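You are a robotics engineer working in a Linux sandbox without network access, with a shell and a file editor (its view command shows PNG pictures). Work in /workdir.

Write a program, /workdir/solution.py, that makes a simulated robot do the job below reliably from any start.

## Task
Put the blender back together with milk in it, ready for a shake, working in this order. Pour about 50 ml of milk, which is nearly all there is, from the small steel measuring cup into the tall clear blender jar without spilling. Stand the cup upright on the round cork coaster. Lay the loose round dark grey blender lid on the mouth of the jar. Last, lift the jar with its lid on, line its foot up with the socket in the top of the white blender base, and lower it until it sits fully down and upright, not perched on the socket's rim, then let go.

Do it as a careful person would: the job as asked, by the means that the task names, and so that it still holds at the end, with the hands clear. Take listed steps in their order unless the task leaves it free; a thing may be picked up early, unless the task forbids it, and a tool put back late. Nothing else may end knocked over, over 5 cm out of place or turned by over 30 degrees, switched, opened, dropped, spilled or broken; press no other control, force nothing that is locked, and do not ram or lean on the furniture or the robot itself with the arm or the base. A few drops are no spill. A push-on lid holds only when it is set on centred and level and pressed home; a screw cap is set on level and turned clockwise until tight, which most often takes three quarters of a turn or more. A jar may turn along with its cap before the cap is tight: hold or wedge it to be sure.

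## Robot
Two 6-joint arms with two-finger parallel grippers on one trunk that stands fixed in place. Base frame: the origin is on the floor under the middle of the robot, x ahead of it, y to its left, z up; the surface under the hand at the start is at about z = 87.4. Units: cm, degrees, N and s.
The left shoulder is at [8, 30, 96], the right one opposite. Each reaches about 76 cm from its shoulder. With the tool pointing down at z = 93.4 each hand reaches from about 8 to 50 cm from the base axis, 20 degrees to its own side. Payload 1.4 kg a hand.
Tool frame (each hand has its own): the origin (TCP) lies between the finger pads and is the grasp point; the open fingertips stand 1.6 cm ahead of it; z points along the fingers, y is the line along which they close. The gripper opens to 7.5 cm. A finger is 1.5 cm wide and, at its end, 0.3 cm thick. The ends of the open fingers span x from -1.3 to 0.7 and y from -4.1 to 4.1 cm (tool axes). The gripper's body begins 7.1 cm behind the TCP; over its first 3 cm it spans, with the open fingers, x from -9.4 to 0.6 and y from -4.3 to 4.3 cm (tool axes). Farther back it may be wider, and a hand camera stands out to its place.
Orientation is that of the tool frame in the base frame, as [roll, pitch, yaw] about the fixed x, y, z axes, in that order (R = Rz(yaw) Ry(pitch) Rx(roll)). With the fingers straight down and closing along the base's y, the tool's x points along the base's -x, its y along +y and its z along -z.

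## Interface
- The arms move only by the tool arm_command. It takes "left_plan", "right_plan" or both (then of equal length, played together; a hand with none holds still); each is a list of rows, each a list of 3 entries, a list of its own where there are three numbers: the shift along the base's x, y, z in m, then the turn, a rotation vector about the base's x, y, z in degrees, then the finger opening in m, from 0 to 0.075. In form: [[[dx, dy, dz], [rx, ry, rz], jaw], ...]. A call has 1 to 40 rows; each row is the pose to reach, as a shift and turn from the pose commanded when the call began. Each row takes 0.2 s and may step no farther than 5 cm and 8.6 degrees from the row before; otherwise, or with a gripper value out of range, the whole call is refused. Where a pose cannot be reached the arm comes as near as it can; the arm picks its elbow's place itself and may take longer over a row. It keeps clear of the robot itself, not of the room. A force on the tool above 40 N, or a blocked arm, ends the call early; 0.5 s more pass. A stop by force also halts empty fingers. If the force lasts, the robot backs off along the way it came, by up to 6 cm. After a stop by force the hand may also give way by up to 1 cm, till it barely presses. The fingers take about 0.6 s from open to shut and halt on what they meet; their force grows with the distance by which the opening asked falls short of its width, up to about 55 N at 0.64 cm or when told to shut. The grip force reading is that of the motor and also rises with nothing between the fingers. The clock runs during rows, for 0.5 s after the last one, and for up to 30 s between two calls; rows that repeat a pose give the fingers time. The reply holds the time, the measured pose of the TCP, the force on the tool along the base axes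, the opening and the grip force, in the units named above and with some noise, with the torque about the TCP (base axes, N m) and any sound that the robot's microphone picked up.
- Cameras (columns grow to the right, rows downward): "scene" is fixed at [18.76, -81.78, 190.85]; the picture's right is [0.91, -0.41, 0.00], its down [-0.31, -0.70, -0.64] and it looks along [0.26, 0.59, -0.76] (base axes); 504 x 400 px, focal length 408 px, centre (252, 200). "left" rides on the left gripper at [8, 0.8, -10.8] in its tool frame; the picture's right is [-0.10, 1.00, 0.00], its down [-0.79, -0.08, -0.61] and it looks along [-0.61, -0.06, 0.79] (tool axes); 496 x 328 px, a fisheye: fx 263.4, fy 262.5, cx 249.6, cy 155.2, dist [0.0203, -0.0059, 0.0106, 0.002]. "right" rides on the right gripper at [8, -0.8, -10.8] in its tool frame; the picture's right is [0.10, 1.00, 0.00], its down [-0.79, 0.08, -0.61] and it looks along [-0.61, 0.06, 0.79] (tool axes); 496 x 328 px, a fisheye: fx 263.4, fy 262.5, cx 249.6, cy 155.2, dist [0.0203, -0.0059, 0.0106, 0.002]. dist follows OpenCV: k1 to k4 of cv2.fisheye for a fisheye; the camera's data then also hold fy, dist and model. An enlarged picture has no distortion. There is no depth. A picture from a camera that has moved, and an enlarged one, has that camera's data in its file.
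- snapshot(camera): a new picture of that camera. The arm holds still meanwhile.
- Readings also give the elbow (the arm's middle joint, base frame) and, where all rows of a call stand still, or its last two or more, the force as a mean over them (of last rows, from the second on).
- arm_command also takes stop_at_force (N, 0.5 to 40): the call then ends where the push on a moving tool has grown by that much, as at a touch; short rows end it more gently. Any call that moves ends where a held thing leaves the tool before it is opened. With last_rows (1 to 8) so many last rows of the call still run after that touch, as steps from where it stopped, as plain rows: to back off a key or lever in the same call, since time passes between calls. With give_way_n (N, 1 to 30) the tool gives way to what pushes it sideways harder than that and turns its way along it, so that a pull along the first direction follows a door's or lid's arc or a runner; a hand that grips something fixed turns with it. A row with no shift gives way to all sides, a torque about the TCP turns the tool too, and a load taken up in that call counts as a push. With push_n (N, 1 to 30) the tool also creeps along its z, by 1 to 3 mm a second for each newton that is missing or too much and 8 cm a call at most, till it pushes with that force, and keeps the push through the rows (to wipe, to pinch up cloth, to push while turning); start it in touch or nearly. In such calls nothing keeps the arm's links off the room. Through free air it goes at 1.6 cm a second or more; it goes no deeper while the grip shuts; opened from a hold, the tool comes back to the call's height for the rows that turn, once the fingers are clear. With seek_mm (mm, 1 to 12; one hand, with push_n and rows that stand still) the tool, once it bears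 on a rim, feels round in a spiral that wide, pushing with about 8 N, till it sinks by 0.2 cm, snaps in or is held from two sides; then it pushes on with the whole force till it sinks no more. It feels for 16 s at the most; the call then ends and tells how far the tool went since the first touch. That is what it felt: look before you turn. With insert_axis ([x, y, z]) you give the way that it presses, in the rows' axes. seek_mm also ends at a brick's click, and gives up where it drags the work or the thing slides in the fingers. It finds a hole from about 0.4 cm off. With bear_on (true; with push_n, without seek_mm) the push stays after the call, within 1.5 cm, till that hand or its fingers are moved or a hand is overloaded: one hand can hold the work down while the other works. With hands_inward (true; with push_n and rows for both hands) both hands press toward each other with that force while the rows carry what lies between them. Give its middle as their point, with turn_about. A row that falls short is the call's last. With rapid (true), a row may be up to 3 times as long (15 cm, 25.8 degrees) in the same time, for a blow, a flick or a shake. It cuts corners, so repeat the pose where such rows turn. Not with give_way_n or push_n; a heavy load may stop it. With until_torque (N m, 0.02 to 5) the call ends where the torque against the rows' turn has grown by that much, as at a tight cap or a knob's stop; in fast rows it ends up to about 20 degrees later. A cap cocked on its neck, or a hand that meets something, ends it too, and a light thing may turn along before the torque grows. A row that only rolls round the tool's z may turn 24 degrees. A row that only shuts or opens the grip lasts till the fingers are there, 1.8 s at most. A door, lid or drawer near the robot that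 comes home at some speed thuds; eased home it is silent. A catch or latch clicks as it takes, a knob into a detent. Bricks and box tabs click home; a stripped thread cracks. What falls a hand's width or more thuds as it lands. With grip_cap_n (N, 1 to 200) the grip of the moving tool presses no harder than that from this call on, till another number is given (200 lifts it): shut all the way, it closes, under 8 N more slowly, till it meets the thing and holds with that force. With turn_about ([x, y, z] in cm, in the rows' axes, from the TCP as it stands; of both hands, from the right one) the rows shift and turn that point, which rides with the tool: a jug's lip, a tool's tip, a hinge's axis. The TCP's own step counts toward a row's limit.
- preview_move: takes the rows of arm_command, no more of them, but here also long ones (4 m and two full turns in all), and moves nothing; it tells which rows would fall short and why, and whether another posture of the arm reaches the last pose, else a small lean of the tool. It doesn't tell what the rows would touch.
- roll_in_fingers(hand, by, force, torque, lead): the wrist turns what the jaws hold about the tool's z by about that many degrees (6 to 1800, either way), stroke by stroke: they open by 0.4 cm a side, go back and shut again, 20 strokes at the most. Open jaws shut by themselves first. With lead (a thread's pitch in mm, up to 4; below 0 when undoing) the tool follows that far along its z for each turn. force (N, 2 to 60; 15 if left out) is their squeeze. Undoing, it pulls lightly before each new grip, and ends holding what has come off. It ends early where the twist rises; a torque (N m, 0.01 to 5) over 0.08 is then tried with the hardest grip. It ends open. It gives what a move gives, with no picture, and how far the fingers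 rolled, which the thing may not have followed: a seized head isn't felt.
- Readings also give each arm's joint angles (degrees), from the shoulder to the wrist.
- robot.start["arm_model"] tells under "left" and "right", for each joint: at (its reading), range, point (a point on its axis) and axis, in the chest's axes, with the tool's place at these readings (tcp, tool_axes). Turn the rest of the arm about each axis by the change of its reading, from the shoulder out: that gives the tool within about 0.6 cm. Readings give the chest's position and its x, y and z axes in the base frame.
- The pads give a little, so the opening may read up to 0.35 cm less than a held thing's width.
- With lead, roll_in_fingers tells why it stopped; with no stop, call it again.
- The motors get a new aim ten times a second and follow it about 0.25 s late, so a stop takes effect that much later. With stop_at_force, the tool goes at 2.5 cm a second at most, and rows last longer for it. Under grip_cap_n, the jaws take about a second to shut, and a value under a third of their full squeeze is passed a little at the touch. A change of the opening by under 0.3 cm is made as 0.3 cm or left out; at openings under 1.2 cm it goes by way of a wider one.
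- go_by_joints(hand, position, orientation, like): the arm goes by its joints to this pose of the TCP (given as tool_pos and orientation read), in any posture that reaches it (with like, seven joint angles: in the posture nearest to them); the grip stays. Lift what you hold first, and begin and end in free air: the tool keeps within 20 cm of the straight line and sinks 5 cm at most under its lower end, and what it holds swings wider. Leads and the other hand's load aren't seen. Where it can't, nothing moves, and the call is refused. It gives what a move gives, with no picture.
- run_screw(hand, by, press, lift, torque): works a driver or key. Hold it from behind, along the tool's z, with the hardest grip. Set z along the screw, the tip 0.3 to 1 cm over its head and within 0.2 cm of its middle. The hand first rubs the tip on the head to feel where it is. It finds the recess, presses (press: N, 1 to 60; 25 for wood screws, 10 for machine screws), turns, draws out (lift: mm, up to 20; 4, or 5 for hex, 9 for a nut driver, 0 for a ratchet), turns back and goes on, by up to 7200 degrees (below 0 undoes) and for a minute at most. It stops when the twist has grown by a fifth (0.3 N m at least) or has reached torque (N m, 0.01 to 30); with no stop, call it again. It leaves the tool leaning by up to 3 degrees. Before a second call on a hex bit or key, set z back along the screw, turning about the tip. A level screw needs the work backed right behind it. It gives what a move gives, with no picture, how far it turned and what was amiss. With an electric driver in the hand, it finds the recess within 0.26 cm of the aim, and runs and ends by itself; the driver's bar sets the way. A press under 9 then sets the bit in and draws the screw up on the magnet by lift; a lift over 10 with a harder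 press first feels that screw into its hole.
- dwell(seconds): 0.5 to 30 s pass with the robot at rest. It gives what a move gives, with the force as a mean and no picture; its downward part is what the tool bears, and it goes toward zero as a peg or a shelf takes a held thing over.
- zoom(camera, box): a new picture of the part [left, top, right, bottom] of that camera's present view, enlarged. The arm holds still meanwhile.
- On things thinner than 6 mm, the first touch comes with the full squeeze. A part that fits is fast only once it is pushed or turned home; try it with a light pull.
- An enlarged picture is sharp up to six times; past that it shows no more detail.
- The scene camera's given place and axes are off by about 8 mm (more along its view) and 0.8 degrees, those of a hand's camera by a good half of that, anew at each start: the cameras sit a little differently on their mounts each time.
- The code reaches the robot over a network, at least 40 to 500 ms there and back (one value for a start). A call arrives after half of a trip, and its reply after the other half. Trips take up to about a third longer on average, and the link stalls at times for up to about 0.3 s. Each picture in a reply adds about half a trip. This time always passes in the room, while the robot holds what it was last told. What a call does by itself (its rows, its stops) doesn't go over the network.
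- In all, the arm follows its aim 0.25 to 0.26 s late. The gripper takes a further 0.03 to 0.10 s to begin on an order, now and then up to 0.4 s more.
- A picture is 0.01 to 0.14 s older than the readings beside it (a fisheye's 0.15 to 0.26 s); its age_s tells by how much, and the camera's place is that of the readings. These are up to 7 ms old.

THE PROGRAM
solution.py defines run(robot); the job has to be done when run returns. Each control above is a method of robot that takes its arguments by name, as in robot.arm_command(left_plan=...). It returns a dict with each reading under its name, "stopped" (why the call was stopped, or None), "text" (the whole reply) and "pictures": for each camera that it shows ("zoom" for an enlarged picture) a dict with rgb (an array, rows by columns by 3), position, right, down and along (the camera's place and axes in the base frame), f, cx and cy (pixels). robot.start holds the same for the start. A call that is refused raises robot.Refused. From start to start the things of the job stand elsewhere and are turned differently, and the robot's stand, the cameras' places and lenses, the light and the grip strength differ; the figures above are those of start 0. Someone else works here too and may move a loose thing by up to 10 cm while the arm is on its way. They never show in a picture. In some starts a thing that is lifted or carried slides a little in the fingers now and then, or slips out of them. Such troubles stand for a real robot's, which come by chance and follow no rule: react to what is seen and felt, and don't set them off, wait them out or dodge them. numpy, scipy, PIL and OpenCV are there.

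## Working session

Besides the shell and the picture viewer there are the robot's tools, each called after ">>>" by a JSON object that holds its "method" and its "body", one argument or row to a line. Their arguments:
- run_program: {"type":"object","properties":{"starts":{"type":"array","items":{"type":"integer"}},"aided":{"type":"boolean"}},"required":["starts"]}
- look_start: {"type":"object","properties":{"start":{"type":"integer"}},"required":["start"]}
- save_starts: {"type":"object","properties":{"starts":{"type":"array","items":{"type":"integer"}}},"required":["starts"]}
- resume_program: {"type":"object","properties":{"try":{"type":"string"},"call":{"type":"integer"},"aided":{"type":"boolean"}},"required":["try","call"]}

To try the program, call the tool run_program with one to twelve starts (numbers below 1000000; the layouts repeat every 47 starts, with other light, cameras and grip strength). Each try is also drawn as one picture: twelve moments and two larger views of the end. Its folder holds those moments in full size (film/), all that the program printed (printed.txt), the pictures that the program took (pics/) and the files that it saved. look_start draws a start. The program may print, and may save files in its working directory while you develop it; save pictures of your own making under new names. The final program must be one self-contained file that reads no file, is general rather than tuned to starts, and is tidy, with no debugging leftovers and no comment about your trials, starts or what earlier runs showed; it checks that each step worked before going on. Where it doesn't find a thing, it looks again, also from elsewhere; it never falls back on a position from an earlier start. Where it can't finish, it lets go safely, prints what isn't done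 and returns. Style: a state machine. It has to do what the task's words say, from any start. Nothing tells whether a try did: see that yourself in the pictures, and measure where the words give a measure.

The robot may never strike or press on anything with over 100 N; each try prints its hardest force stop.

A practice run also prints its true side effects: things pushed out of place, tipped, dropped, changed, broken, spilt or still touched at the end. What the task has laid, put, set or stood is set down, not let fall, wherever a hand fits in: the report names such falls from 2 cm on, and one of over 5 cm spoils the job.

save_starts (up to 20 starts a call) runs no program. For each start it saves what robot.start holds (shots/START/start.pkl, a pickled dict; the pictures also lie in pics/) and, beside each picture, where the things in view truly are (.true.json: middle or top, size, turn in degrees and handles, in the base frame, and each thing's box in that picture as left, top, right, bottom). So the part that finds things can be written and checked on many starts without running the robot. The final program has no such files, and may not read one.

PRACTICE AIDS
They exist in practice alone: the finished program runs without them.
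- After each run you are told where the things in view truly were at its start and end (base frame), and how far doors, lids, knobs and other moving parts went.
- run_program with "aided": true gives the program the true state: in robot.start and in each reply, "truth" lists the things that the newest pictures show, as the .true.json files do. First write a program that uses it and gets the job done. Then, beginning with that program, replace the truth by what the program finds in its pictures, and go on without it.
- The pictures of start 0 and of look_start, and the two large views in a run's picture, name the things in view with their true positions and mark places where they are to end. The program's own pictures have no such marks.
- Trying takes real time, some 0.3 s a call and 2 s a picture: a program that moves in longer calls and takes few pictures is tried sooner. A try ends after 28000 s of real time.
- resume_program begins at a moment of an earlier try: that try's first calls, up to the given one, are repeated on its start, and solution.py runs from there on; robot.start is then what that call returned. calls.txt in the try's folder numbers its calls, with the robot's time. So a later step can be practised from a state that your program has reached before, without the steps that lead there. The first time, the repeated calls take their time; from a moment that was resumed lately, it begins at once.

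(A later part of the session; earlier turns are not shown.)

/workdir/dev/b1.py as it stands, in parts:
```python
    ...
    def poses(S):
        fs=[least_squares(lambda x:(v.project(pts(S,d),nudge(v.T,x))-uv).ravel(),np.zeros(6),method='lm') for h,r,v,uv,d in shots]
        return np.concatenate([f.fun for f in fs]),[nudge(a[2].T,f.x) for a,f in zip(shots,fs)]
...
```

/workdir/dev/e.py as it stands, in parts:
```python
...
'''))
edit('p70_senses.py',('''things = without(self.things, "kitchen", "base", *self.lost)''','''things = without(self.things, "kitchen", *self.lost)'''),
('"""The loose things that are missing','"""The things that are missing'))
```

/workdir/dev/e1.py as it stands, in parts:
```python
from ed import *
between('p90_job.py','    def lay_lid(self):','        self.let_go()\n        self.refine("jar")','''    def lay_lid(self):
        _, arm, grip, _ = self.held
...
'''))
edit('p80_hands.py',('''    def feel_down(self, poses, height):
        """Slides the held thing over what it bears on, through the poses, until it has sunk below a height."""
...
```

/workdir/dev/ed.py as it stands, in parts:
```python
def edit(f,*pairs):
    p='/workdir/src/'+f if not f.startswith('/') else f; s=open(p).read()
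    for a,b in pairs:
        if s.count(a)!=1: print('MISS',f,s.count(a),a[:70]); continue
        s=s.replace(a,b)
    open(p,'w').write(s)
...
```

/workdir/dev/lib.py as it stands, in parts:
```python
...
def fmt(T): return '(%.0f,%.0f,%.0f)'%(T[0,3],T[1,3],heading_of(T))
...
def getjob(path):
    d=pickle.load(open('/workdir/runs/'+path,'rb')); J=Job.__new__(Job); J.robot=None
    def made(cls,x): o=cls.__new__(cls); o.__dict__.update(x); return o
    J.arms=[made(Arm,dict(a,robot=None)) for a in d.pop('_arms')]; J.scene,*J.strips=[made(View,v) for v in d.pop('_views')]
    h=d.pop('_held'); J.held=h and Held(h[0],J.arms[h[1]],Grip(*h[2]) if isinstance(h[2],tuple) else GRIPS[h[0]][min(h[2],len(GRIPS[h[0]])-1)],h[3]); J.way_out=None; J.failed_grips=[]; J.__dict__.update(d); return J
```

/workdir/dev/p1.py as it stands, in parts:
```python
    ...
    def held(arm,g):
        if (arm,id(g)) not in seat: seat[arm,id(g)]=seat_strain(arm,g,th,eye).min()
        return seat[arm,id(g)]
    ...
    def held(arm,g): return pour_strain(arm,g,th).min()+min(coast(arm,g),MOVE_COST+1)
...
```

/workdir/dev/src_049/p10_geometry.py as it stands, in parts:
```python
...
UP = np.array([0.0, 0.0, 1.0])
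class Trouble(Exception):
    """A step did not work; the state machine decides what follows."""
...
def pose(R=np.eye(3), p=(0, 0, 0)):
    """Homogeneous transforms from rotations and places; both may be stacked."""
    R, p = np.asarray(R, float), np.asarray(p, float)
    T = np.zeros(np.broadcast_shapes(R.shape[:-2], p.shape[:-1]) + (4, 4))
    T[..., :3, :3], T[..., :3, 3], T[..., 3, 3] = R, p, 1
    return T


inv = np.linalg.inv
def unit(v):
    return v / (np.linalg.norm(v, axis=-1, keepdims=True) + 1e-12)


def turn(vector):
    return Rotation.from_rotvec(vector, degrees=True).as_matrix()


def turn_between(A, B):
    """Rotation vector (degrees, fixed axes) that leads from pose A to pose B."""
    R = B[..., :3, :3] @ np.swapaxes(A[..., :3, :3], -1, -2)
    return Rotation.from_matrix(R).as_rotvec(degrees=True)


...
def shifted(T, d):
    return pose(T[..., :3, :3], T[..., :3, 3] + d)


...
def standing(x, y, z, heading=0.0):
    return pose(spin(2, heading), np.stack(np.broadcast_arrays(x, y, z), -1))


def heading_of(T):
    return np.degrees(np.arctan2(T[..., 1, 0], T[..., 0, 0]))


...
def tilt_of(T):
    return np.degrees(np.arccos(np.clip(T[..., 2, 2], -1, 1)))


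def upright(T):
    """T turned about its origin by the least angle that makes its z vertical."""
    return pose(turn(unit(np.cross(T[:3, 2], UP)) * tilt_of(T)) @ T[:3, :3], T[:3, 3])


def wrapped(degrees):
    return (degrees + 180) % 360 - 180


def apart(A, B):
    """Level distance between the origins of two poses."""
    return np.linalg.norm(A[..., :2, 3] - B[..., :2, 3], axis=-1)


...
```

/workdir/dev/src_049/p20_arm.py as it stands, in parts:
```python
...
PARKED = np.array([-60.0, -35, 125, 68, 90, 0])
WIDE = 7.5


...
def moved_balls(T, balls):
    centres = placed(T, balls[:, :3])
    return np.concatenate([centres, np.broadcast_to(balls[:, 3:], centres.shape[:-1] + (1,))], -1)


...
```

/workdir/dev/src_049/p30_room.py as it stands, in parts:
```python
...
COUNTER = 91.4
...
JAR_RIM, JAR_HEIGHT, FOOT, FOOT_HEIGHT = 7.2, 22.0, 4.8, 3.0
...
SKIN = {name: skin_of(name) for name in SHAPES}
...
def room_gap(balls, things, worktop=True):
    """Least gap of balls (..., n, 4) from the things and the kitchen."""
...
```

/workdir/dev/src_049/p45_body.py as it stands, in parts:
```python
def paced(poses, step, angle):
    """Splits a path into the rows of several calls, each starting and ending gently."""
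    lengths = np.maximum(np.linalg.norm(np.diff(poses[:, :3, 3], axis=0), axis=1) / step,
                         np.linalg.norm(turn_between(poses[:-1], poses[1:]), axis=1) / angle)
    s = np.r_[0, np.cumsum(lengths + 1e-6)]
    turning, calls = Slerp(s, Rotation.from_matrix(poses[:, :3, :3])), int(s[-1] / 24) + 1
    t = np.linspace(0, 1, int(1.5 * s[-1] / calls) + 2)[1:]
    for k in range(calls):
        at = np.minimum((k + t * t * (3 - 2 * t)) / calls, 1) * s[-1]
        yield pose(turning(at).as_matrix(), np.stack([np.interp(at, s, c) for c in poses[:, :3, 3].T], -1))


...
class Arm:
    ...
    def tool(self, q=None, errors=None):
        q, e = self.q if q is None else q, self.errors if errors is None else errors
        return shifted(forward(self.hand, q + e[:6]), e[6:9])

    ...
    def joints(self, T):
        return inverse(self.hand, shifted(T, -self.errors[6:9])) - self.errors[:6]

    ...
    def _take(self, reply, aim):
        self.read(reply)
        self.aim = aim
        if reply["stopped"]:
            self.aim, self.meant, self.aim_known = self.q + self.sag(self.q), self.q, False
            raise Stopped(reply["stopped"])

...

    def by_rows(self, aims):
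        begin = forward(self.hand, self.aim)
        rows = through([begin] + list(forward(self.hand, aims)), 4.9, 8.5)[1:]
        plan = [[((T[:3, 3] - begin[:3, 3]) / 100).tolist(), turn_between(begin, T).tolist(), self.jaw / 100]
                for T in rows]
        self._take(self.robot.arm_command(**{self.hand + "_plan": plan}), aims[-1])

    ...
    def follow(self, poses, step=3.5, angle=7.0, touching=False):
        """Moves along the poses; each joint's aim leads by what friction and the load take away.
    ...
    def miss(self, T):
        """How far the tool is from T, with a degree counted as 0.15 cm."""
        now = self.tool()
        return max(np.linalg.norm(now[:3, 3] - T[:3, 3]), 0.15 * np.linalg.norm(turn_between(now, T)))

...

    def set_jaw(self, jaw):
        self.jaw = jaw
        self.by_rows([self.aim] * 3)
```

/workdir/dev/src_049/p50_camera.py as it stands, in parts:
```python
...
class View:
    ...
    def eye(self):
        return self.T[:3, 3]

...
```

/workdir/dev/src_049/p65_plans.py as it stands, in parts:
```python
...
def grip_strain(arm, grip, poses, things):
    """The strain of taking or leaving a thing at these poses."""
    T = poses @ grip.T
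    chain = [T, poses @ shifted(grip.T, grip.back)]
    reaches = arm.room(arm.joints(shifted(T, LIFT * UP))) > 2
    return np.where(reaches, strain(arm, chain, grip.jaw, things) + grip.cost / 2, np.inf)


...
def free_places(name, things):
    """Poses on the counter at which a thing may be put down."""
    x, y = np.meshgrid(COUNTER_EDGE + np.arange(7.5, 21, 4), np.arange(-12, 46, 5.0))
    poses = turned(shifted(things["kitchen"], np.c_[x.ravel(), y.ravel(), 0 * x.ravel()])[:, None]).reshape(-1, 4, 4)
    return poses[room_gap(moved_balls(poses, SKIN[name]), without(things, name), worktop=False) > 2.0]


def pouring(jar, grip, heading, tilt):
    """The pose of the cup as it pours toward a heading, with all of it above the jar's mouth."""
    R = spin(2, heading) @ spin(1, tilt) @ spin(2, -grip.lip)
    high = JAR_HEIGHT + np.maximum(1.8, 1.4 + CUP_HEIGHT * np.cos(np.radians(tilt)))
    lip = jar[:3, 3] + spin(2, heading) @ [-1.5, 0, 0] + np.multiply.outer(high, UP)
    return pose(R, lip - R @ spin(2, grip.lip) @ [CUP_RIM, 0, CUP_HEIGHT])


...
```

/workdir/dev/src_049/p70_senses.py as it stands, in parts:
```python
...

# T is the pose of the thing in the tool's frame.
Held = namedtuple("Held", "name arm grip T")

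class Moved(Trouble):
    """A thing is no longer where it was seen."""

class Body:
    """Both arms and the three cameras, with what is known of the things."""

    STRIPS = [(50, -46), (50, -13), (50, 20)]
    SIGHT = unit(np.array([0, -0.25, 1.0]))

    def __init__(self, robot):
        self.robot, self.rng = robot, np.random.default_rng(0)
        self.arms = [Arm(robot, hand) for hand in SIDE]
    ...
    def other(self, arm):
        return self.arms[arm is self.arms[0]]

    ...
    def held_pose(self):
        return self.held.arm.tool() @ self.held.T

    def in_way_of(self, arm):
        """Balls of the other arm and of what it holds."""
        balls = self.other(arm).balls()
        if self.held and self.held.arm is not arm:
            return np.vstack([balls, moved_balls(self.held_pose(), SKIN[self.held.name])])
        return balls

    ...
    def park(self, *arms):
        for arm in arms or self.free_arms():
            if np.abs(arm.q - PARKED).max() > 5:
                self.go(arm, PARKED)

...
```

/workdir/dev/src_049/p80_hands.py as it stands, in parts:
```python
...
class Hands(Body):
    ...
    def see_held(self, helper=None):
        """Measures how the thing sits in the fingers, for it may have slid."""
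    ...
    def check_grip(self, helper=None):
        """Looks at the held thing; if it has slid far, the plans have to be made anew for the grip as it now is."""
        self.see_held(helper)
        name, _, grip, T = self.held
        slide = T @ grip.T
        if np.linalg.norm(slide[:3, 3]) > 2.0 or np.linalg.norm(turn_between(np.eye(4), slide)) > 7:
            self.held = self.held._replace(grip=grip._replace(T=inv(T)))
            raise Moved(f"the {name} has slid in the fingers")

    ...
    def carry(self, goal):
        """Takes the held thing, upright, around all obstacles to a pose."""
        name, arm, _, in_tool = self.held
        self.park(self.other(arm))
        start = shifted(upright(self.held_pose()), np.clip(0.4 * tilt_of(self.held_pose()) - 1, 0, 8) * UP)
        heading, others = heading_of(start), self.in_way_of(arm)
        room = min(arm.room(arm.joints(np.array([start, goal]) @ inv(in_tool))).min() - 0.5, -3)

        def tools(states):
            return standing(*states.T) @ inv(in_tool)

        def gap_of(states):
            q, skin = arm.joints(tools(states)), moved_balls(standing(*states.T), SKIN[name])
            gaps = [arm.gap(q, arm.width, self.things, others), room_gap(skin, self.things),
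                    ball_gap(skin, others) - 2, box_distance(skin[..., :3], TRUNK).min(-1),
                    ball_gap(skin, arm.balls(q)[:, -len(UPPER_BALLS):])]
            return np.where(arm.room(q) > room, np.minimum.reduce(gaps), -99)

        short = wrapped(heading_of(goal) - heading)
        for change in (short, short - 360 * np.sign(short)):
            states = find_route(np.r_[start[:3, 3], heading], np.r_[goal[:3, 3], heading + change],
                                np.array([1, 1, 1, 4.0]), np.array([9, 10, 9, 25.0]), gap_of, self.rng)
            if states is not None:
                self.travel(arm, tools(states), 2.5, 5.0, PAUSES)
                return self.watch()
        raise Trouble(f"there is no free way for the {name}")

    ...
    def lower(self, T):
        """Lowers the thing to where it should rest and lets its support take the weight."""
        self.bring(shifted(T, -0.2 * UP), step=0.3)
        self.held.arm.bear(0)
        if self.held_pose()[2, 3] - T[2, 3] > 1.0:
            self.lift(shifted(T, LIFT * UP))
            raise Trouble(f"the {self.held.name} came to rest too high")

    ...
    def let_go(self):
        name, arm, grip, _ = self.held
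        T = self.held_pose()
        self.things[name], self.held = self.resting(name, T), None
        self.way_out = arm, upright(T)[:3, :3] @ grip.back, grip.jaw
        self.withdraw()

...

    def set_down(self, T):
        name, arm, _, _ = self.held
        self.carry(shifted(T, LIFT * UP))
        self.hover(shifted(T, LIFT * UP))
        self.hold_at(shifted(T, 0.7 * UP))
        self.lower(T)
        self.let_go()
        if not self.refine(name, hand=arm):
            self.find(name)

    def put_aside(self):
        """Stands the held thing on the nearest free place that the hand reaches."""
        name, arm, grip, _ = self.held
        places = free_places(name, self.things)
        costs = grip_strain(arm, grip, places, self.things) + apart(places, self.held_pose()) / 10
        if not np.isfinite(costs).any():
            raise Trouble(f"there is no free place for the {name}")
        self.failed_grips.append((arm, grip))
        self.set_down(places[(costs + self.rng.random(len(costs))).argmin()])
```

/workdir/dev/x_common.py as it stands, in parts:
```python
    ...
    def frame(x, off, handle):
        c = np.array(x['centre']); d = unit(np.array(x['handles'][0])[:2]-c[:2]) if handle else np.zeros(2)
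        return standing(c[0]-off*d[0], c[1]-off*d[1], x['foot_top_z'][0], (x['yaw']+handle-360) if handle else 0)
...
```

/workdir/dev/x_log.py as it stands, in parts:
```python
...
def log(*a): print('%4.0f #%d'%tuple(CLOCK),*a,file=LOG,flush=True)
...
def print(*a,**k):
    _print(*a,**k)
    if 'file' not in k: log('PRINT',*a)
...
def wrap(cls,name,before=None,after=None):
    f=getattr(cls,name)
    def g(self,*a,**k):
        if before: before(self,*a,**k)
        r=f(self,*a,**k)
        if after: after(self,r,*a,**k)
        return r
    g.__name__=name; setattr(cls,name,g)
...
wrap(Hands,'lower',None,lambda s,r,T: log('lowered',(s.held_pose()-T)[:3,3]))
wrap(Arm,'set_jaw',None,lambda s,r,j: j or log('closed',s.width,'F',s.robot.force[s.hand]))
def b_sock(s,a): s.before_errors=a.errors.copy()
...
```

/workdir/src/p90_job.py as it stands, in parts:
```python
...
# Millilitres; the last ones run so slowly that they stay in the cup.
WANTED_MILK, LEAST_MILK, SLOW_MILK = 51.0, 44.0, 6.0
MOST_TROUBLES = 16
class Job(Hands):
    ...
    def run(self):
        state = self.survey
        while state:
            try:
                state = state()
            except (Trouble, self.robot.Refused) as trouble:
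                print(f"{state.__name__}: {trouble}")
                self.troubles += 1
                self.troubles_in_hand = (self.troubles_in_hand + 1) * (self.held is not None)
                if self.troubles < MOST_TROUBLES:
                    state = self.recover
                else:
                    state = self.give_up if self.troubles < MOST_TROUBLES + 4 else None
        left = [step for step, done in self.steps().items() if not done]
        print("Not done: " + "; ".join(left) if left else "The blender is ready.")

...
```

```bash
cd /workdir; cp -r src dev/src_051; grep -v "^.\{0,12\}\(fit\|refine\|missing\)" runs/051_start33/log.txt | cut -c1-190 | awk '/== take_jar/{p=1} p' | head -32; echo; grep -v "^.\{0,12\}\(fit\|refine\|missing\)" runs/051_start45/log.txt | cut -c1-190 | awk '/== take_jar/{p=1} p' | head -32;  for s in 36 37 39 40 41 42 43 44 45 46 21 33; do echo "-- $s"; grep "milk [0-9]" runs/051_start$s/log.txt | cut -c1-60 | tr '\n' ' '; echo; awk '/== pour/{p=1} /== stand_cup/{p=0} p' runs/051_start$s/log.txt | grep held | tail -1 | cut -c1-180; done
```

```text
 627 #398 == take_jar real 1438 cpu 161 pics 208
 627 #400 plan closed jar 2.4 right b-61/l100/z14 None
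 656 #415 closed 1.62 F 57.1
 659 #420 held closed jar (45.21,11.17,92.04 h-90.9 t3.9) d [-0.07 -0.29 -0.49] [-1.8 -0.1  1.1] [0.6  0.17] w 1.62 F 56.6 TRUE [44.3, 8.9, 103.2] y90.0 t4 z91.5 L68
 667 #423 == seat_jar real 1521 cpu 170 pics 218
 667 #426 held closed jar (45.57,11.82,93.93 h-92.3 t0.7) d [0.1  0.03 0.  ] [ 0.1 -0.  -0.4] [0.58 0.18] w 1.62 F 57.2 TRUE [44.3, 8.7, 104.9] y89.0 t0 z93.8 L69
 679 #433 held closed jar (49.02,-0.74,100.95 h-107.0 t34.4) d [-8.71 -3.49 -2.19] [-13.4  33.2  -3.2] [0.27 0.1 ] w 1.71 F 56.8 TRUE [53.2, -2.1, 110.2] y65.0 t38 z94.2 L70
 679 #433 PRINT seat_jar: the closed jar has slid in the fingers
 679 #433 == recover real 1556 cpu 181 pics 224
 686 #435 == take_jar real 1565 cpu 181 pics 225
 686 #436 plan closed jar 20.8 right b-62/l135/z16 None
 690 #437 == seat_jar real 1571 cpu 184 pics 226
 690 #440 held closed jar (48.84,-0.96,100.39 h-114.2 t37.6) d [-0.18 -0.22 -0.57] [-1.8  2.9 -8.1] [0.46 0.1 ] w 1.71 F 56.4 TRUE [53.3, -2.1, 110.3] y65.0 t38 z94.3 L72
 690 #440 PRINT seat_jar: the closed jar has slid in the fingers
 690 #440 == recover real 1583 cpu 190 pics 229
 699 #442 == take_jar real 1588 cpu 190 pics 230
 699 #443 PRINT take_jar: no grip on the closed jar leads to its goal
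 699 #443 == recover real 1592 cpu 193 pics 231
 704 #445 == take_jar real 1596 cpu 193 pics 232
 704 #446 PRINT take_jar: no grip on the closed jar leads to its goal
 704 #446 == recover real 1600 cpu 196 pics 233
 709 #448 == free_hand real 1604 cpu 196 pics 234
 709 #448 PRINT free_hand: there is no free place for the closed jar
 709 #448 == recover real 1604 cpu 196 pics 234
 710 #450 == free_hand real 1606 cpu 197 pics 235
 710 #450 PRINT free_hand: there is no free place for the closed jar
 710 #450 == recover real 1606 cpu 197 pics 235
 712 #452 == free_hand real 1608 cpu 197 pics 236
 712 #452 PRINT free_hand: there is no free place for the closed jar
 712 #452 == recover real 1608 cpu 197 pics 236
 714 #454 == free_hand real 1610 cpu 197 pics 237
 714 #454 PRINT free_hand: there is no free place for the closed jar

 507 #380 == take_jar real 1249 cpu 145 pics 195
 507 #382 plan closed jar 1.9 right b-69/l99/z14 None
 534 #400 closed 1.56 F 51.1
 537 #405 held closed jar (43.86,3.40,92.26 h-85.9 t12.8) d [-0.34 -3.97 -3.18] [-14.3   0.5   2.8] [0.51 0.16] w 2.44 F 3.7 TRUE [42.9, 4.1, 104.8] y94.0 t10 z92.1 L62
 537 #405 PRINT take_jar: the closed jar has slid in the fingers
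 537 #405 == recover real 1333 cpu 156 pics 205
 545 #409 == take_jar real 1350 cpu 156 pics 206
 545 #410 plan closed jar 0.7 right b-74/l104/z15 None
 546 #411 == seat_jar real 1353 cpu 156 pics 207
 546 #414 held closed jar (40.15,5.10,94.77 h-86.1 t13.1) d [-3.35  2.17  1.64] [ 7.1 10.5 -2.4] [0.54 0.09] w 1.59 F 50.9 TRUE [42.7, 4.0, 105.6] y94.0 t13 z92.5 L64
 546 #414 PRINT seat_jar: the closed jar has slid in the fingers
 546 #414 == recover real 1371 cpu 163 pics 210
 554 #416 == take_jar real 1375 cpu 163 pics 211
 554 #417 plan closed jar 0.9 right b-71/l112/z15 None
 555 #418 == seat_jar real 1378 cpu 163 pics 212
 555 #421 held closed jar (40.23,5.12,94.88 h-86.3 t13.0) d [0.09 0.03 0.11] [ 0.  -0.1 -0.2] [0.55 0.11] w 1.59 F 51.2 TRUE [42.7, 3.9, 105.8] y94.0 t13 z92.6 L66
 567 #428 held closed jar (50.66,-3.55,105.52 h-105.7 t1.2) d [-0.35  0.27  0.2 ] [1.1 0.6 1.1] [0.4  0.16] w 1.59 F 50.9 TRUE [50.0, -6.4, 116.2] y75.0 t1 z105.0 L67
 575 #434 held closed jar (63.92,-13.89,111.32 h-128.2 t1.9) d [-0.25 -0.21 -0.45] [-0.2  1.4  0.5] [0.65 0.03] w 1.59 F 50.5 TRUE [62.6, -16.3, 122.4] y52.0 t2 z111.1 L68
 583 #440 held closed jar (76.05,-15.64,110.41 h-133.5 t2.4) d [0.07 0.48 0.38] [ 1.3 -0.8  0.1] [0.39 0.13] w 1.59 F 50.7 TRUE [74.6, -18.1, 120.9] y47.0 t3 z109.4 L69
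 583 #443 held closed jar (75.93,-15.69,110.45 h-133.5 t2.5) d [-0.12 -0.04  0.04] [-0.1  0.3 -0. ] [0.36 0.14] w 1.59 F 50.7 TRUE [74.6, -18.1, 121.0] y47.0 t3 z109.4 L70
 599 #447 helper True [ 0.27 -0.41 -0.25] eye [ 45.  14. 113.] base (76.57,-16.29,91.40 h0.0 t0.0) [0.56 0.25] L71
 599 #450 held closed jar (76.54,-15.99,109.86 h-133.8 t1.4) d [ 0.61 -0.3  -0.58] [-1.4 -0.2 -0.2] [0.4  0.29] w 1.59 F 51.1 TRUE [74.6, -18.1, 121.0] y47.0 t3 z109.5 L72
 608 #457 held closed jar (77.10,-15.88,109.64 h-134.1 t6.3) d [-0.28  0.41 -0.21] [0.3 0.7 0.8] [0.52 0.33] w 1.59 F 51.1 TRUE [73.7, -18.4, 120.5] y46.0 t5 z108.4 L73
 615 #463 held closed jar (76.68,-16.11,104.58 h-134.8 t1.1) d [-0.25 -0.08 -0.37] [-0.3  1.3  0.1] [0.57 0.39] w 1.59 F 51.0 TRUE [74.4, -18.5, 116.0] y45.0 t1 z104.7 L74
 627 #469 == inspect real 1509 cpu 201 pics 239
 641 #476 see_askew closed jar True (76.53,-16.12,104.78 h-134.6 t0.7) d [-0.04  0.02 -0.12] [0.6] TRUE [74.5, -18.3, 115.9] y45.0 t0 z104.9 L77
 641 #476 PRINT The blender is ready.
-- 36
 184 #100 milk 65.4 [63.7, 65.7] L11  424 #255 milk 15.0 [-1.0, 15.0] L44 
 341 #207 held cup (48.04,-14.82,119.03 h-134.9 t72.5) d [-0.02 -0.01  0.04] [ 0.6 -1.   0.2] [0.65 0.37] w 1.76 F 55.8 TRUE [42.6, -16.9, 119.7] y-135.0 t73 z115.2 L34
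-- 37
 152 #93 milk 67.3 [-1.0, 67.3] L11  398 #284 milk 14.6 [14.8, 14.0] L49 
 329 #234 held cup (41.35,0.52,118.93 h-153.0 t69.5) d [-0.01 -0.11  0.01] [-1.9  2.4 -2.9] [0.66 0.32] w 1.76 F 58.2 TRUE [37.3, -3.7, 120.1] y-153.0 t71 z115.2 L38
-- 39
 163 #93 milk 66.5 [-1.0, 66.5] L11  416 #257 milk 12.8 [10.6, 15.5] L49 
 349 #218 held cup (45.19,-2.49,118.89 h-162.1 t70.3) d [-0.22  0.36 -0.12] [-0.8  0.3  2.5] [0.55 0.32] w 1.76 F 53.8 TRUE [41.0, -5.6, 119.7] y-161.0 t71 z114.9 L41
-- 40
 166 #106 milk 66.1 [-1.0, 66.1] L11  332 #232 milk 10.8 [10.3, 7.8] L37 
 269 #189 held cup (39.99,2.99,118.30 h-151.3 t71.1) d [ 0.15  0.03 -0.48] [-2.7  4.  -1.4] [0.69 0.23] w 1.73 F 54.5 TRUE [37.8, -1.8, 119.6] y-152.0 t72 z114.4 L27
-- 41
 167 #91 milk 66.0 [-1.0, 66.0] L11  383 #232 milk 10.3 [12.0, 1.5] L40 
 305 #182 held cup (43.84,2.23,118.97 h-149.5 t71.3) d [0.03 0.08 0.01] [ 0.4 -0.5  0.3] [0.54 0.32] w 1.75 F 52.2 TRUE [40.7, -2.2, 119.8] y-150.0 t72 z114.9 L29
-- 42
 172 #92 milk 66.5 [-1.0, 66.5] L11  313 #183 milk 15.9 [17.3, 15.0] L31 
 236 #136 held cup (45.92,-2.06,118.95 h-165.1 t69.2) d [-0.03  0.13 -0.1 ] [-2.   1.5 -0.5] [0.54 0.32] w 1.76 F 55.1 TRUE [41.5, -5.8, 119.8] y-164.0 t71 z115.2 L20
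-- 43
 167 #105 milk 66.7 [71.3, 65.7] L11  281 #190 milk 13.4 [13.3, -1.0] L29 
 217 #144 held cup (41.88,-1.93,118.82 h-164.7 t68.6) d [ 0.08 -0.07 -0.24] [-2.  -0.2 -0.1] [0.51 0.34] w 1.76 F 49.7 TRUE [38.5, -5.2, 119.5] y-164.0 t71 z114.6 L20
-- 44
 183 #93 milk 62.6 [-1.0, 62.6] L11  384 #213 milk 10.7 [10.7, 10.0] L33 
 300 #166 held cup (52.68,-8.05,119.51 h-138.6 t75.9) d [ 0.27 -0.42 -0.  ] [-1.2  0.1 -3.5] [0.42 0.35] w 1.74 F 52.1 TRUE [47.0, -9.2, 120.0] y-139.0 t76 z115.6 L23
-- 45
 160 #110 milk 65.6 [65.6] L11  282 #203 milk 0.0 [5.2, 0.5] L30 
 219 #159 held cup (42.40,6.63,118.99 h-149.3 t69.9) d [ 0.01  0.07 -0.19] [-1.6 -0.8  0.3] [0.64 0.28] w 1.76 F 51.1 TRUE [40.0, 2.5, 119.7] y-149.0 t71 z115.1 L20
-- 46
 186 #100 milk 69.5 [65.4, 69.9] L11  388 #219 milk 17.4 [-1.0, 17.6] L35 
 315 #178 held cup (44.62,0.71,118.75 h-150.1 t68.0) d [ 0.09 -0.01 -0.11] [-0.2  0.  -0.1] [0.46 0.32] w 1.74 F 55.8 TRUE [41.9, -4.0, 119.6] y-150.0 t69 z115.0 L27
-- 21
 164 #94 milk 67.3 [67.7, 67.4] L11  286 #178 milk 12.9 [14.9, -1.0] L29 
 217 #133 held cup (40.54,4.16,118.63 h-150.0 t69.3) d [ 0.03 -0.09 -0.2 ] [-1.   0.5 -0.1] [0.54 0.3 ] w 1.75 F 52.2 TRUE [37.7, -0.4, 119.5] y-150.0 t71 z114.9 L20
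-- 33
 176 #101 milk 66.6 [66.7, 66.7] L11  380 #234 milk 4.3 [-1.0, 4.3] L37 
 314 #191 held cup (51.28,8.68,118.85 h150.0 t70.8) d [ 0.06 -0.01 -0.01] [ 0.1 -0.1 -0.1] [0.44 0.32] w 1.74 F 56.7 TRUE [45.2, 8.1, 119.6] y150.0 t71 z114.9 L27
```

View /workdir/runs/051_start33/film.png

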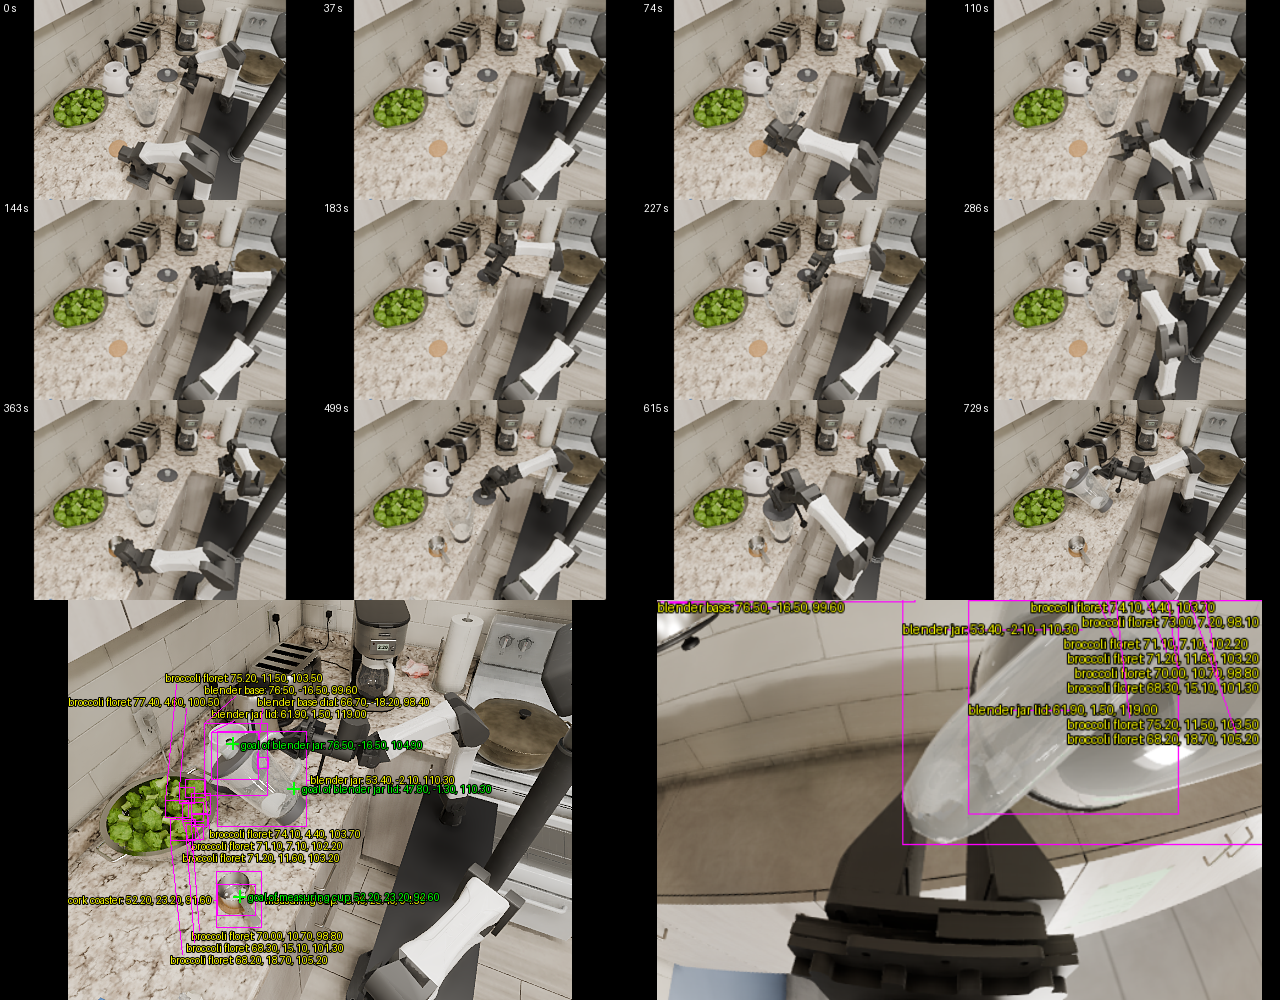

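```bash
cd /workdir; python - <<'E'
import glob,re
rows=[]
for f in sorted(glob.glob('runs/0[345]*/log.txt')):
    if f[5:8] not in('038','039','043','049','051'): continue
    g=None;cur=None
    for l in open(f):
        m=re.search(r'plan (jar|closed jar) (\S+) (\w+) b(-?\d+)/l(\d+)/z(\d+)',l)
        if m: g=m.groups()
        if re.search(r'#\d+ closed \d',l): cur=[f[5:-8],g,0,0,0]; 
        m=re.search(r'held (jar|closed jar) \(\S+,\S+,(\S+) h\S+ t(\S+)\) d \[.*?\] \[(.*?)\].* F (\S+) TRUE .* t(\d+)',l)
        if m and cur:
            if cur[4]==0: rows.append(cur)
            cur[4]+=1
            d=sum(float(x)**2 for x in m.group(4).split())**.5
            if d>cur[2]: cur[2]=round(d,1); cur[3]=(m.group(2),m.group(6),m.group(5))
import collections
c=collections.defaultdict(list)
for r in rows: c[(r[1][0],round(abs(int(r[1][3]))/4)*4)].append(r[2])
for k in sorted(c): print(k,len(c[k]),sorted(c[k])[::-1][:8])
for r in rows:
    if r[2]>6: print(r)
E
grep -h "plan closed jar" runs/051*/log.txt | cut -c1-80; grep -h "plan jar" runs/051*/log.txt | grep -v None | cut -c1-100
```

```text
('closed jar', 60) 5 [35.9, 3.7, 2.4, 1.6, 1.6]
('closed jar', 68) 11 [14.6, 4.2, 3.3, 2.9, 2.5, 2.3, 2.0, 1.2]
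('closed jar', 76) 5 [8.3, 3.9, 2.9, 1.9, 1.4]
('closed jar', 88) 1 [3.0]
('closed jar', 108) 1 [1.3]
('jar', 76) 1 [1.8]
('jar', 88) 10 [3.9, 2.4, 2.2, 2.0, 2.0, 2.0, 1.8, 1.8]
('jar', 96) 1 [3.1]
('jar', 100) 9 [5.2, 3.2, 3.0, 2.5, 2.1, 2.0, 1.7, 1.3]
['049_start21', ('closed jar', '0.7', 'right', '-77', '98', '14'), 8.3, ('93.00', '9', '51.5'), 7]
['051_start33', ('closed jar', '2.4', 'right', '-61', '100', '14'), 35.9, ('100.95', '38', '56.8'), 4]
['051_start45', ('closed jar', '1.9', 'right', '-69', '99', '14'), 14.6, ('92.26', '10', '3.7'), 10]
 427 #280 plan closed jar 0.8 right b-69/l99/z14 None
 627 #400 plan closed jar 2.4 right b-61/l100/z14 None
 686 #436 plan closed jar 20.8 right b-62/l135/z16 None
 598 #367 plan closed jar 1.1 right b77/l98/z14 None
 556 #407 plan closed jar 3.0 right b61/l100/z13 None
 582 #373 plan closed jar 1.0 right b-69/l99/z14 None
 492 #364 plan closed jar 1.8 right b-69/l99/z14 None
 548 #342 plan closed jar 0.6 right b-86/l90/z13 None
 413 #250 plan closed jar 4.1 right b-107/l96/z14 None
 432 #306 plan closed jar 0.7 right b77/l98/z14 None
 656 #386 plan closed jar 0.8 right b77/l98/z13 None
 507 #382 plan closed jar 1.9 right b-69/l99/z14 None
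 545 #410 plan closed jar 0.7 right b-74/l104/z15 None
 554 #417 plan closed jar 0.9 right b-71/l112/z15 None
 570 #331 plan closed jar 0.7 right b-68/l92/z11 None
 383 #236 plan jar 7.7 right b-99/l89/z13 (45.27,12.14,91.40 h-90.0 t0.0)
 427 #257 plan jar 5.7 left b86/l90/z13 (44.64,-32.25,91.40 h90.0 t0.0)
 400 #286 plan jar 7.4 right b86/l90/z13 (45.33,-13.14,91.40 h135.0 t0.0)
 420 #259 plan jar 7.9 right b-98/l82/z11 (44.74,-18.84,91.40 h-90.0 t0.0)
 334 #234 plan jar 6.9 right b-99/l89/z13 (43.84,-7.18,91.40 h-90.0 t0.0)
 386 #234 plan jar 6.4 right b-99/l89/z13 (43.72,-7.82,91.40 h-90.0 t0.0)
 284 #192 plan jar 5.2 left b86/l90/z13 (44.01,-33.64,91.40 h90.0 t0.0)
 387 #215 plan jar 6.5 left b99/l89/z13 (44.73,7.00,91.40 h105.0 t0.0)
 285 #205 plan jar 7.0 right b-99/l89/z13 (44.07,6.71,91.40 h-90.0 t0.0)
 398 #224 plan jar 5.0 left b-86/l90/z13 (44.13,-7.88,91.40 h-120.0 t0.0)
```

```bash
cd /workdir/dev; export OMP_NUM_THREADS=1; sed -n 30,118p ../src/p10_geometry.py; ls ../runs/051_start33/state4*; cat > r4.py <<'E'
from lib import *
J=getjob('051_start33/state448.pkl')
name,arm,grip,T=J.held
print(J.held_pose().round(2), inv(T).round(2), grip.T.round(2), grip.back, sep='\n')
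P=free_places(name,J.things); print(len(P))
G=grip.T
fwd=unit(np.cross(G[:3,1],UP)); fwd*=np.sign(fwd@G[:3,2])
for lean in (0,5,10,15,20,25,30):
    R=Rotation.from_rotvec(np.radians(lean)*np.cross(UP,fwd)).as_matrix()
    L=pose(R,FOOT*(fwd-R@fwd))
    c=grip_strain(arm,grip,P@L,J.things); ok=room_gap(moved_balls(P@L,SKIN[name]),J.things,worktop=False)>1.5
    c[~ok]=np.inf
    i=np.argsort(c)[:3]; print(lean,np.isfinite(c).sum(),c[i],[fmt(p) for p in P[i]],arm.joints(P[i[0]]@L@G).round())
E
python r4.py
```

```text
def pose(R=np.eye(3), p=(0, 0, 0)):
    """Homogeneous transforms from rotations and places; both may be stacked."""
    R, p = np.asarray(R, float), np.asarray(p, float)
    T = np.zeros(np.broadcast_shapes(R.shape[:-2], p.shape[:-1]) + (4, 4))
    T[..., :3, :3], T[..., :3, 3], T[..., 3, 3] = R, p, 1
    return T


inv = np.linalg.inv


def unit(v):
    return v / (np.linalg.norm(v, axis=-1, keepdims=True) + 1e-12)


def turn(vector):
    return Rotation.from_rotvec(vector, degrees=True).as_matrix()


def turn_between(A, B):
    """Rotation vector (degrees, fixed axes) that leads from pose A to pose B."""
    R = B[..., :3, :3] @ np.swapaxes(A[..., :3, :3], -1, -2)
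    return Rotation.from_matrix(R).as_rotvec(degrees=True)


def nudge(T, x):
    """T shifted by x[:3] and turned about its own origin by x[3:6], in fixed axes."""
    return pose(turn(x[3:6]) @ T[:3, :3], T[:3, 3] + x[:3])


def shifted(T, d):
    return pose(T[..., :3, :3], T[..., :3, 3] + d)


def placed(T, points):
    """Points (n, 3) of the frame T (or of many frames) in the outer frame."""
    return np.asarray(points, float) @ np.swapaxes(T[..., :3, :3], -1, -2) + T[..., None, :3, 3]


def standing(x, y, z, heading=0.0):
    return pose(spin(2, heading), np.stack(np.broadcast_arrays(x, y, z), -1))


def heading_of(T):
    return np.degrees(np.arctan2(T[..., 1, 0], T[..., 0, 0]))


def bearing(d):
    return np.degrees(np.arctan2(d[..., 1], d[..., 0]))


def tilt_of(T):
    return np.degrees(np.arccos(np.clip(T[..., 2, 2], -1, 1)))


def upright(T):
    """T turned about its origin by the least angle that makes its z vertical."""
    return pose(turn(unit(np.cross(T[:3, 2], UP)) * tilt_of(T)) @ T[:3, :3], T[:3, 3])


def wrapped(degrees):
    return (degrees + 180) % 360 - 180


def apart(A, B):
    """Level distance between the origins of two poses."""
    return np.linalg.norm(A[..., :2, 3] - B[..., :2, 3], axis=-1)


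def between(A, B, step=1.0, angle=3.0):
    """Poses from A to B, both included, on a straight line with an even turn."""
    d, w = B[:3, 3] - A[:3, 3], turn_between(A, B)
    n = int(max(np.linalg.norm(d) / step, np.linalg.norm(w) / angle)) + 2
    t = np.linspace(0, 1, n)[:, None]
    return pose(turn(t * w) @ A[:3, :3], A[:3, 3] + t * d)


def through(poses, step=1.0, angle=3.0):
    legs = [between(A, B, step, angle)[1:] for A, B in zip(poses, poses[1:])]
    return np.concatenate([np.asarray(poses[0])[None]] + legs)


def pointing(heading, lean, roll=0.0):
    """Tool orientation: fingers leaning from straight down toward a heading."""
    return spin(2, heading) @ spin(1, 180 - np.asarray(lean)) @ spin(2, roll)


../runs/051_start33/state423.pkl
../runs/051_start33/state435.pkl
../runs/051_start33/state437.pkl
../runs/051_start33/state442.pkl
../runs/051_start33/state445.pkl
../runs/051_start33/state448.pkl
../runs/051_start33/state450.pkl
../runs/051_start33/state452.pkl
../runs/051_start33/state454.pkl
../runs/051_start33/state456.pkl
../runs/051_start33/state458.pkl
../runs/051_start33/state460.pkl
../runs/051_start33/state462.pkl
../runs/051_start33/state464.pkl
../runs/051_start33/state466.pkl
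../runs/051_start33/state468.pkl
../runs/051_start33/state470.pkl
[[ -0.37   0.71   0.6   48.84]
 [ -0.83  -0.54   0.13  -0.96]
 [  0.42  -0.44   0.79 100.39]
 [  0.     0.     0.     1.  ]]
[[-0.6  -0.69 -0.41 10.2 ]
 [ 0.47 -0.72  0.51  1.18]
 [-0.64  0.12  0.76 16.54]
 [ 0.    0.    0.    1.  ]]
[[-0.6  -0.69 -0.41 10.2 ]
 [ 0.47 -0.72  0.51  1.18]
 [-0.64  0.12  0.76 16.54]
 [ 0.    0.    0.    1.  ]]
[ 3.04 -5.42 -1.05]
764
0 0 [inf inf inf] ['(45,-28,0)', '(45,-28,15)', '(45,-28,30)'] [ -7.  89.  25. 219.  64. 153.]
5 0 [inf inf inf] ['(45,-28,0)', '(45,-28,15)', '(45,-28,30)'] [ -7.  86.  25. 216.  61. 155.]
10 0 [inf inf inf] ['(45,-28,0)', '(45,-28,15)', '(45,-28,30)'] [ -6.  84.  25. 214.  58. 156.]
15 0 [inf inf inf] ['(45,-28,0)', '(45,-28,15)', '(45,-28,30)'] [ -6.  82.  25. 211.  56. 158.]
20 11 [18.66 20.03 23.53] ['(53,7,-90)', '(53,7,-75)', '(57,2,-60)'] [ 26.  37. 101. -74.  78.  14.]
25 108 [1.29 1.45 1.45] ['(53,7,-75)', '(57,2,-60)', '(53,7,-60)'] [ 24.  44.  83. -62.  62.  21.]
30 137 [1.2 1.2 1.2] ['(45,12,-45)', '(49,7,-75)', '(49,7,-90)'] [ 31.  54.  62. -54.  40.  31.]
```

```bash
cd /workdir; for s in 36 44; do grep -v "^.\{0,12\}\(fit\|missing\)" runs/051_start$s/log.txt | cut -c1-190 | grep -B6 -A9 STOPPED; echo; done; grep -h "plan cup" runs/051*/log.txt | awk '{print $7}' | sort | uniq -c
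```

```text
 250 #143 == take_cup real 435 cpu 71 pics 85
 250 #144 refine cup False (53.41,-27.14,91.40 h-165.7 t0.0) d [0. 0. 0.] [0.27] TRUE [48.5, -29.2, 94.0] y-167.0 t0 z91.4 L20
 256 #148 refine cup True (53.29,-27.25,91.40 h-166.0 t0.0) d [-0.12 -0.1   0.  ] [0.5] TRUE [48.5, -29.2, 94.0] y-167.0 t0 z91.4 L22
 256 #149 refine jar True (42.59,-9.33,91.40 h1.5 t0.0) d [-0.    0.01  0.  ] [0.53] TRUE [44.7, -10.1, 102.4] y-180.0 t0 z91.4 L23
 256 #149 plan cup 0.0 right hdl52 None
 275 #161 closed 1.78 F 56.4
 279 #163 STOPPED arm_command stopped in row 5 (right hand): the held thing left the tool; the commanded pose is now the measured one
 279 #163 PRINT take_cup: stopped in row 5 (right hand): the held thing left the tool; the commanded pose is now the measured one
 279 #163 == recover real 466 cpu 74 pics 95
 286 #170 refine cup True (52.39,-27.22,91.40 h-165.5 t0.0) d [-1.33 -0.09  0.  ] [0.47] TRUE [47.5, -29.3, 94.0] y-167.0 t0 z91.4 L26
 289 #171 == take_cup real 479 cpu 75 pics 98
 289 #172 refine cup True (52.37,-27.22,91.40 h-165.5 t0.0) d [-0.03  0.    0.  ] [0.48] TRUE [47.5, -29.3, 94.0] y-167.0 t0 z91.4 L27
 289 #173 refine jar True (42.59,-9.32,91.40 h1.6 t0.0) d [0. 0. 0.] [0.59] TRUE [44.7, -10.1, 102.4] y-180.0 t0 z91.4 L28
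 289 #173 plan cup 0.0 right hdl52 None
 302 #182 closed 1.78 F 56.3
 305 #186 held cup (52.20,-27.36,93.24 h-165.8 t0.9) d [ 0.08 -0.13  0.  ] [-0.8 -0.8 -0.2] [0.51 0.32] w 1.78 F 56.5 TRUE [47.3, -29.3, 95.9] y-166.0 t1 z93.1 L29

 183 #93 milk 62.6 [-1.0, 62.6] L11
 183 #94 refine cup False (54.20,-17.47,91.40 h-126.1 t0.0) d [0. 0. 0.] [0.05] TRUE [51.0, -21.2, 94.0] y-126.0 t0 z91.4 L12
 191 #97 refine cup True (54.16,-17.50,91.40 h-126.0 t0.0) d [-0.04 -0.03  0.  ] [0.63] TRUE [51.0, -21.2, 94.0] y-126.0 t0 z91.4 L13
 191 #98 refine jar True (47.00,-2.26,91.40 h1.7 t0.0) d [ 0.02 -0.04  0.  ] [0.44] TRUE [49.0, -2.5, 102.4] y-178.0 t0 z91.4 L14
 191 #98 plan cup 1.5 right hdl58 None
 218 #116 closed 1.76 F 51.8
 222 #118 STOPPED arm_command stopped in row 5 (right hand): the held thing left the tool; the commanded pose is now the measured one
 222 #118 PRINT take_cup: stopped in row 5 (right hand): the held thing left the tool; the commanded pose is now the measured one
 222 #118 == recover real 413 cpu 63 pics 75
 230 #124 == take_cup real 419 cpu 64 pics 76
 230 #125 refine cup False (54.85,-17.37,91.40 h-125.9 t0.0) d [0. 0. 0.] [0.05] TRUE [50.7, -21.3, 94.0] y-126.0 t0 z91.4 L15
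 237 #128 refine cup True (53.85,-17.60,91.40 h-125.8 t0.0) d [-1.   -0.22  0.  ] [0.66] TRUE [50.7, -21.3, 94.0] y-126.0 t0 z91.4 L16
 237 #129 refine jar True (46.99,-2.25,91.40 h1.7 t0.0) d [-0.01  0.01  0.  ] [0.44] TRUE [49.0, -2.5, 102.4] y-178.0 t0 z91.4 L17
 237 #129 plan cup 1.4 right hdl58 None
 259 #142 closed 1.76 F 52.1
 263 #146 held cup (53.80,-17.46,93.35 h-125.9 t1.1) d [ 0.09 -0.13 -0.08] [-1.3 -0.5 -0.3] [0.34 0.31] w 1.76 F 52.7 TRUE [50.6, -21.3, 96.2] y-126.0 t1 z93.5 L18

     21 hdl52
      5 hdl58
      1 hdl60
      2 rim25
      1 rim43
      6 rim45
```

```bash
cd /workdir/dev; python - <<'E'
from ed import *
edit('p45_body.py',
("    def by_rows(self, aims):","    def by_rows(self, aims, **options):"),
('self._take(self.robot.arm_command(**{self.hand + "_plan": plan}), aims[-1])','self._take(self.robot.arm_command(**{self.hand + "_plan": plan}, **options), aims[-1])'),
("""    def set_jaw(self, jaw):
        self.jaw = jaw
        self.by_rows([self.aim] * 3)""","""    def set_jaw(self, jaw, force=FULL_GRIP):
        self.jaw = jaw
        self.by_rows([self.aim] * 3, grip_cap_n=force)"""))
edit('p20_arm.py',("WIDE = 7.5\n","WIDE, FULL_GRIP, LIGHT_GRIP = 7.5, 200, 15\n"))
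edit('p65_plans.py',
("def pouring(jar, grip, heading, tilt):",'''def rocking(toward, angle):
    """The pose of a jar that has tipped over the edge of its foot toward a side, in its own former frame."""
    toward = unit(toward * [1, 1, 0])
    R = turn(angle * np.cross(UP, toward))
    return pose(R, FOOT * (toward - R @ toward))


def leaning_places(name, arm, grip, things, angle):
    """Free places with the thing leaning away from the hand, and the strain of setting it down and righting it there."""
    stands, lean = free_places(name, things), rocking(grip.T[:3, 2], angle)
    righted = grip._replace(T=pose((lean @ grip.T)[:3, :3], grip.T[:3, 3]))
    costs = np.maximum(grip_strain(arm, grip, stands @ lean, things), grip_strain(arm, righted, stands, things))
    clear = room_gap(moved_balls(stands @ lean, SKIN[name]), things, worktop=False) > 1.5
    return stands @ lean, np.where(clear, costs + angle / 5, np.inf)


def pouring(jar, grip, heading, tilt):'''))
edit('p70_senses.py',('''# T is the pose of the thing in the tool's frame.
Held = namedtuple("Held", "name arm grip T")''','''# T is the pose of the thing in the tool's frame.
Held = namedtuple("Held", "name arm grip T")'''),
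('''class Body:''','''class Askew(Trouble):
    """A thing has turned so far in the fingers that it has to be taken anew."""


class Body:'''))
edit('p80_hands.py',
('''        slide = T @ grip.T
        if np.linalg.norm(slide[:3, 3]) > 2.0 or np.linalg.norm(turn_between(np.eye(4), slide)) > 7:
            self.held = self.held._replace(grip=grip._replace(T=inv(T)))
            raise Moved(f"the {name} has slid in the fingers")''',
'''        slide, turned_by = T @ grip.T, angle_between(inv(T), grip.T)
        if np.linalg.norm(slide[:3, 3]) > 2.0 or turned_by > 7:
            self.held = self.held._replace(grip=grip._replace(T=inv(T)))
            raise (Askew if turned_by > 18 else Moved)(f"the {name} has slid in the fingers")'''),
('''        """Takes the held thing, upright, around all obstacles to a pose."""
        name, arm, _, in_tool = self.held
        self.park(self.other(arm))
        start = shifted(upright(self.held_pose()), np.clip(0.4 * tilt_of(self.held_pose()) - 1, 0, 8) * UP)
        heading, others = heading_of(start), self.in_way_of(arm)
        room = min(arm.room(arm.joints(np.array([start, goal]) @ inv(in_tool))).min() - 0.5, -3)

        def tools(states):
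            return standing(*states.T) @ inv(in_tool)

        def gap_of(states):
            q, skin = arm.joints(tools(states)), moved_balls(standing(*states.T), SKIN[name])''',
'''        """Takes the held thing around all obstacles to a pose, and as upright as it is there."""
        name, arm, _, in_tool = self.held
        self.park(self.other(arm))
        now, lean, others = self.held_pose(), inv(upright(goal)) @ goal, self.in_way_of(arm)
        start = shifted(upright(now) @ lean, np.clip(0.4 * angle_between(now, upright(now) @ lean) - 1, 0, 8) * UP)
        heading = heading_of(upright(now))
        room = min(arm.room(arm.joints(np.array([start, goal]) @ inv(in_tool))).min() - 0.5, -3)

        def tools(states):
            return standing(*states.T) @ lean @ inv(in_tool)

        def gap_of(states):
            q, skin = arm.joints(tools(states)), moved_balls(standing(*states.T) @ lean, SKIN[name])'''),
("short = wrapped(heading_of(goal) - heading)","short = wrapped(heading_of(upright(goal)) - heading)"),
('''        self.lower(T)
        self.let_go()
''','''        self.lower(T)
        if tilt_of(T) > 5:
            self.right_jar()
        self.let_go()
'''),
('''    def set_down(self, T):''','''    def right_jar(self):
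        """Rights a jar that leans on the edge of its foot, by letting it turn in a light grip."""
        arm = self.held.arm
        arm.set_jaw(0, LIGHT_GRIP)
        try:
            for _ in range(8):
                T = self.held_pose()
                if tilt_of(T) < 4:
                    return
                T = T @ rocking(-T[2, :3], -min(tilt_of(T), 8))
                T[2, 3] = COUNTER + FOOT * np.sin(np.radians(tilt_of(T)))
                arm.follow([pose(arm.tool(arm.meant)[:3, :3], (T @ inv(self.held.T))[:3, 3])], 0.5, touching=True)
                self.held = self.held._replace(T=inv(arm.tool()) @ T)
                self.see_held()
        finally:
            arm.set_jaw(0)
        raise Trouble("the jar does not come upright")

    def set_down(self, T):'''),
('''        places = free_places(name, self.things)
        costs = grip_strain(arm, grip, places, self.things) + apart(places, self.held_pose()) / 10
''','''        angles = (0, 10, 20, 30, 40) if "jar" in name else (0,)
        places, costs = map(np.concatenate, zip(*(leaning_places(name, arm, grip, self.things, a) for a in angles)))
        costs += apart(places, self.held_pose()) / 10
'''))
edit('p10_geometry.py',('''def nudge(T, x):''','''def angle_between(A, B):
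    return np.linalg.norm(turn_between(A, B), axis=-1)


def nudge(T, x):'''))
edit('p45_body.py',("np.linalg.norm(turn_between(poses[:-1], poses[1:]), axis=1) / angle","angle_between(poses[:-1], poses[1:]) / angle"),
("0.15 * np.linalg.norm(turn_between(now, T))","0.15 * angle_between(now, T)"))
edit('p90_job.py',
("                self.troubles_in_hand = (self.troubles_in_hand + 1) * (self.held is not None)\n",
 "                self.troubles_in_hand += 4 if isinstance(trouble, Askew) else 1\n                self.troubles_in_hand *= self.held is not None\n"),
("51.0, 44.0, 6.0","50.0, 44.0, 5.5"))
edit('/workdir/dev/x_log.py',("wrap(Arm,'set_jaw',None,lambda s,r,j: j or","wrap(Arm,'set_jaw',None,lambda s,r,j,*a: j or"))
E
export OMP_NUM_THREADS=1; cat > r4.py <<'E'
from lib import *
J=getjob('051_start33/state448.pkl')
name,arm,grip,T=J.held
for a in (0,10,20,30,40):
    P,c=leaning_places(name,arm,grip,J.things,a); i=np.argsort(c)[:3]; print(a,np.isfinite(c).sum(),c[i],[fmt(p) for p in P[i]])
E
python r4.py; ./mk.sh 051_start33/state448.pkl
```

```text
0 0 [inf inf inf] ['(45,-28,0)', '(45,-28,15)', '(45,-28,30)']
10 0 [inf inf inf] ['(45,-28,0)', '(45,-28,15)', '(45,-28,30)']
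20 0 [inf inf inf] ['(45,-28,2)', '(45,-28,17)', '(45,-28,32)']
30 31 [ 9.   10.08 10.54] ['(54,-23,-131)', '(46,-3,-101)', '(50,-8,-116)']
40 76 [9.2 9.2 9.2] ['(50,-28,-113)', '(50,8,-68)', '(50,8,-53)']
```

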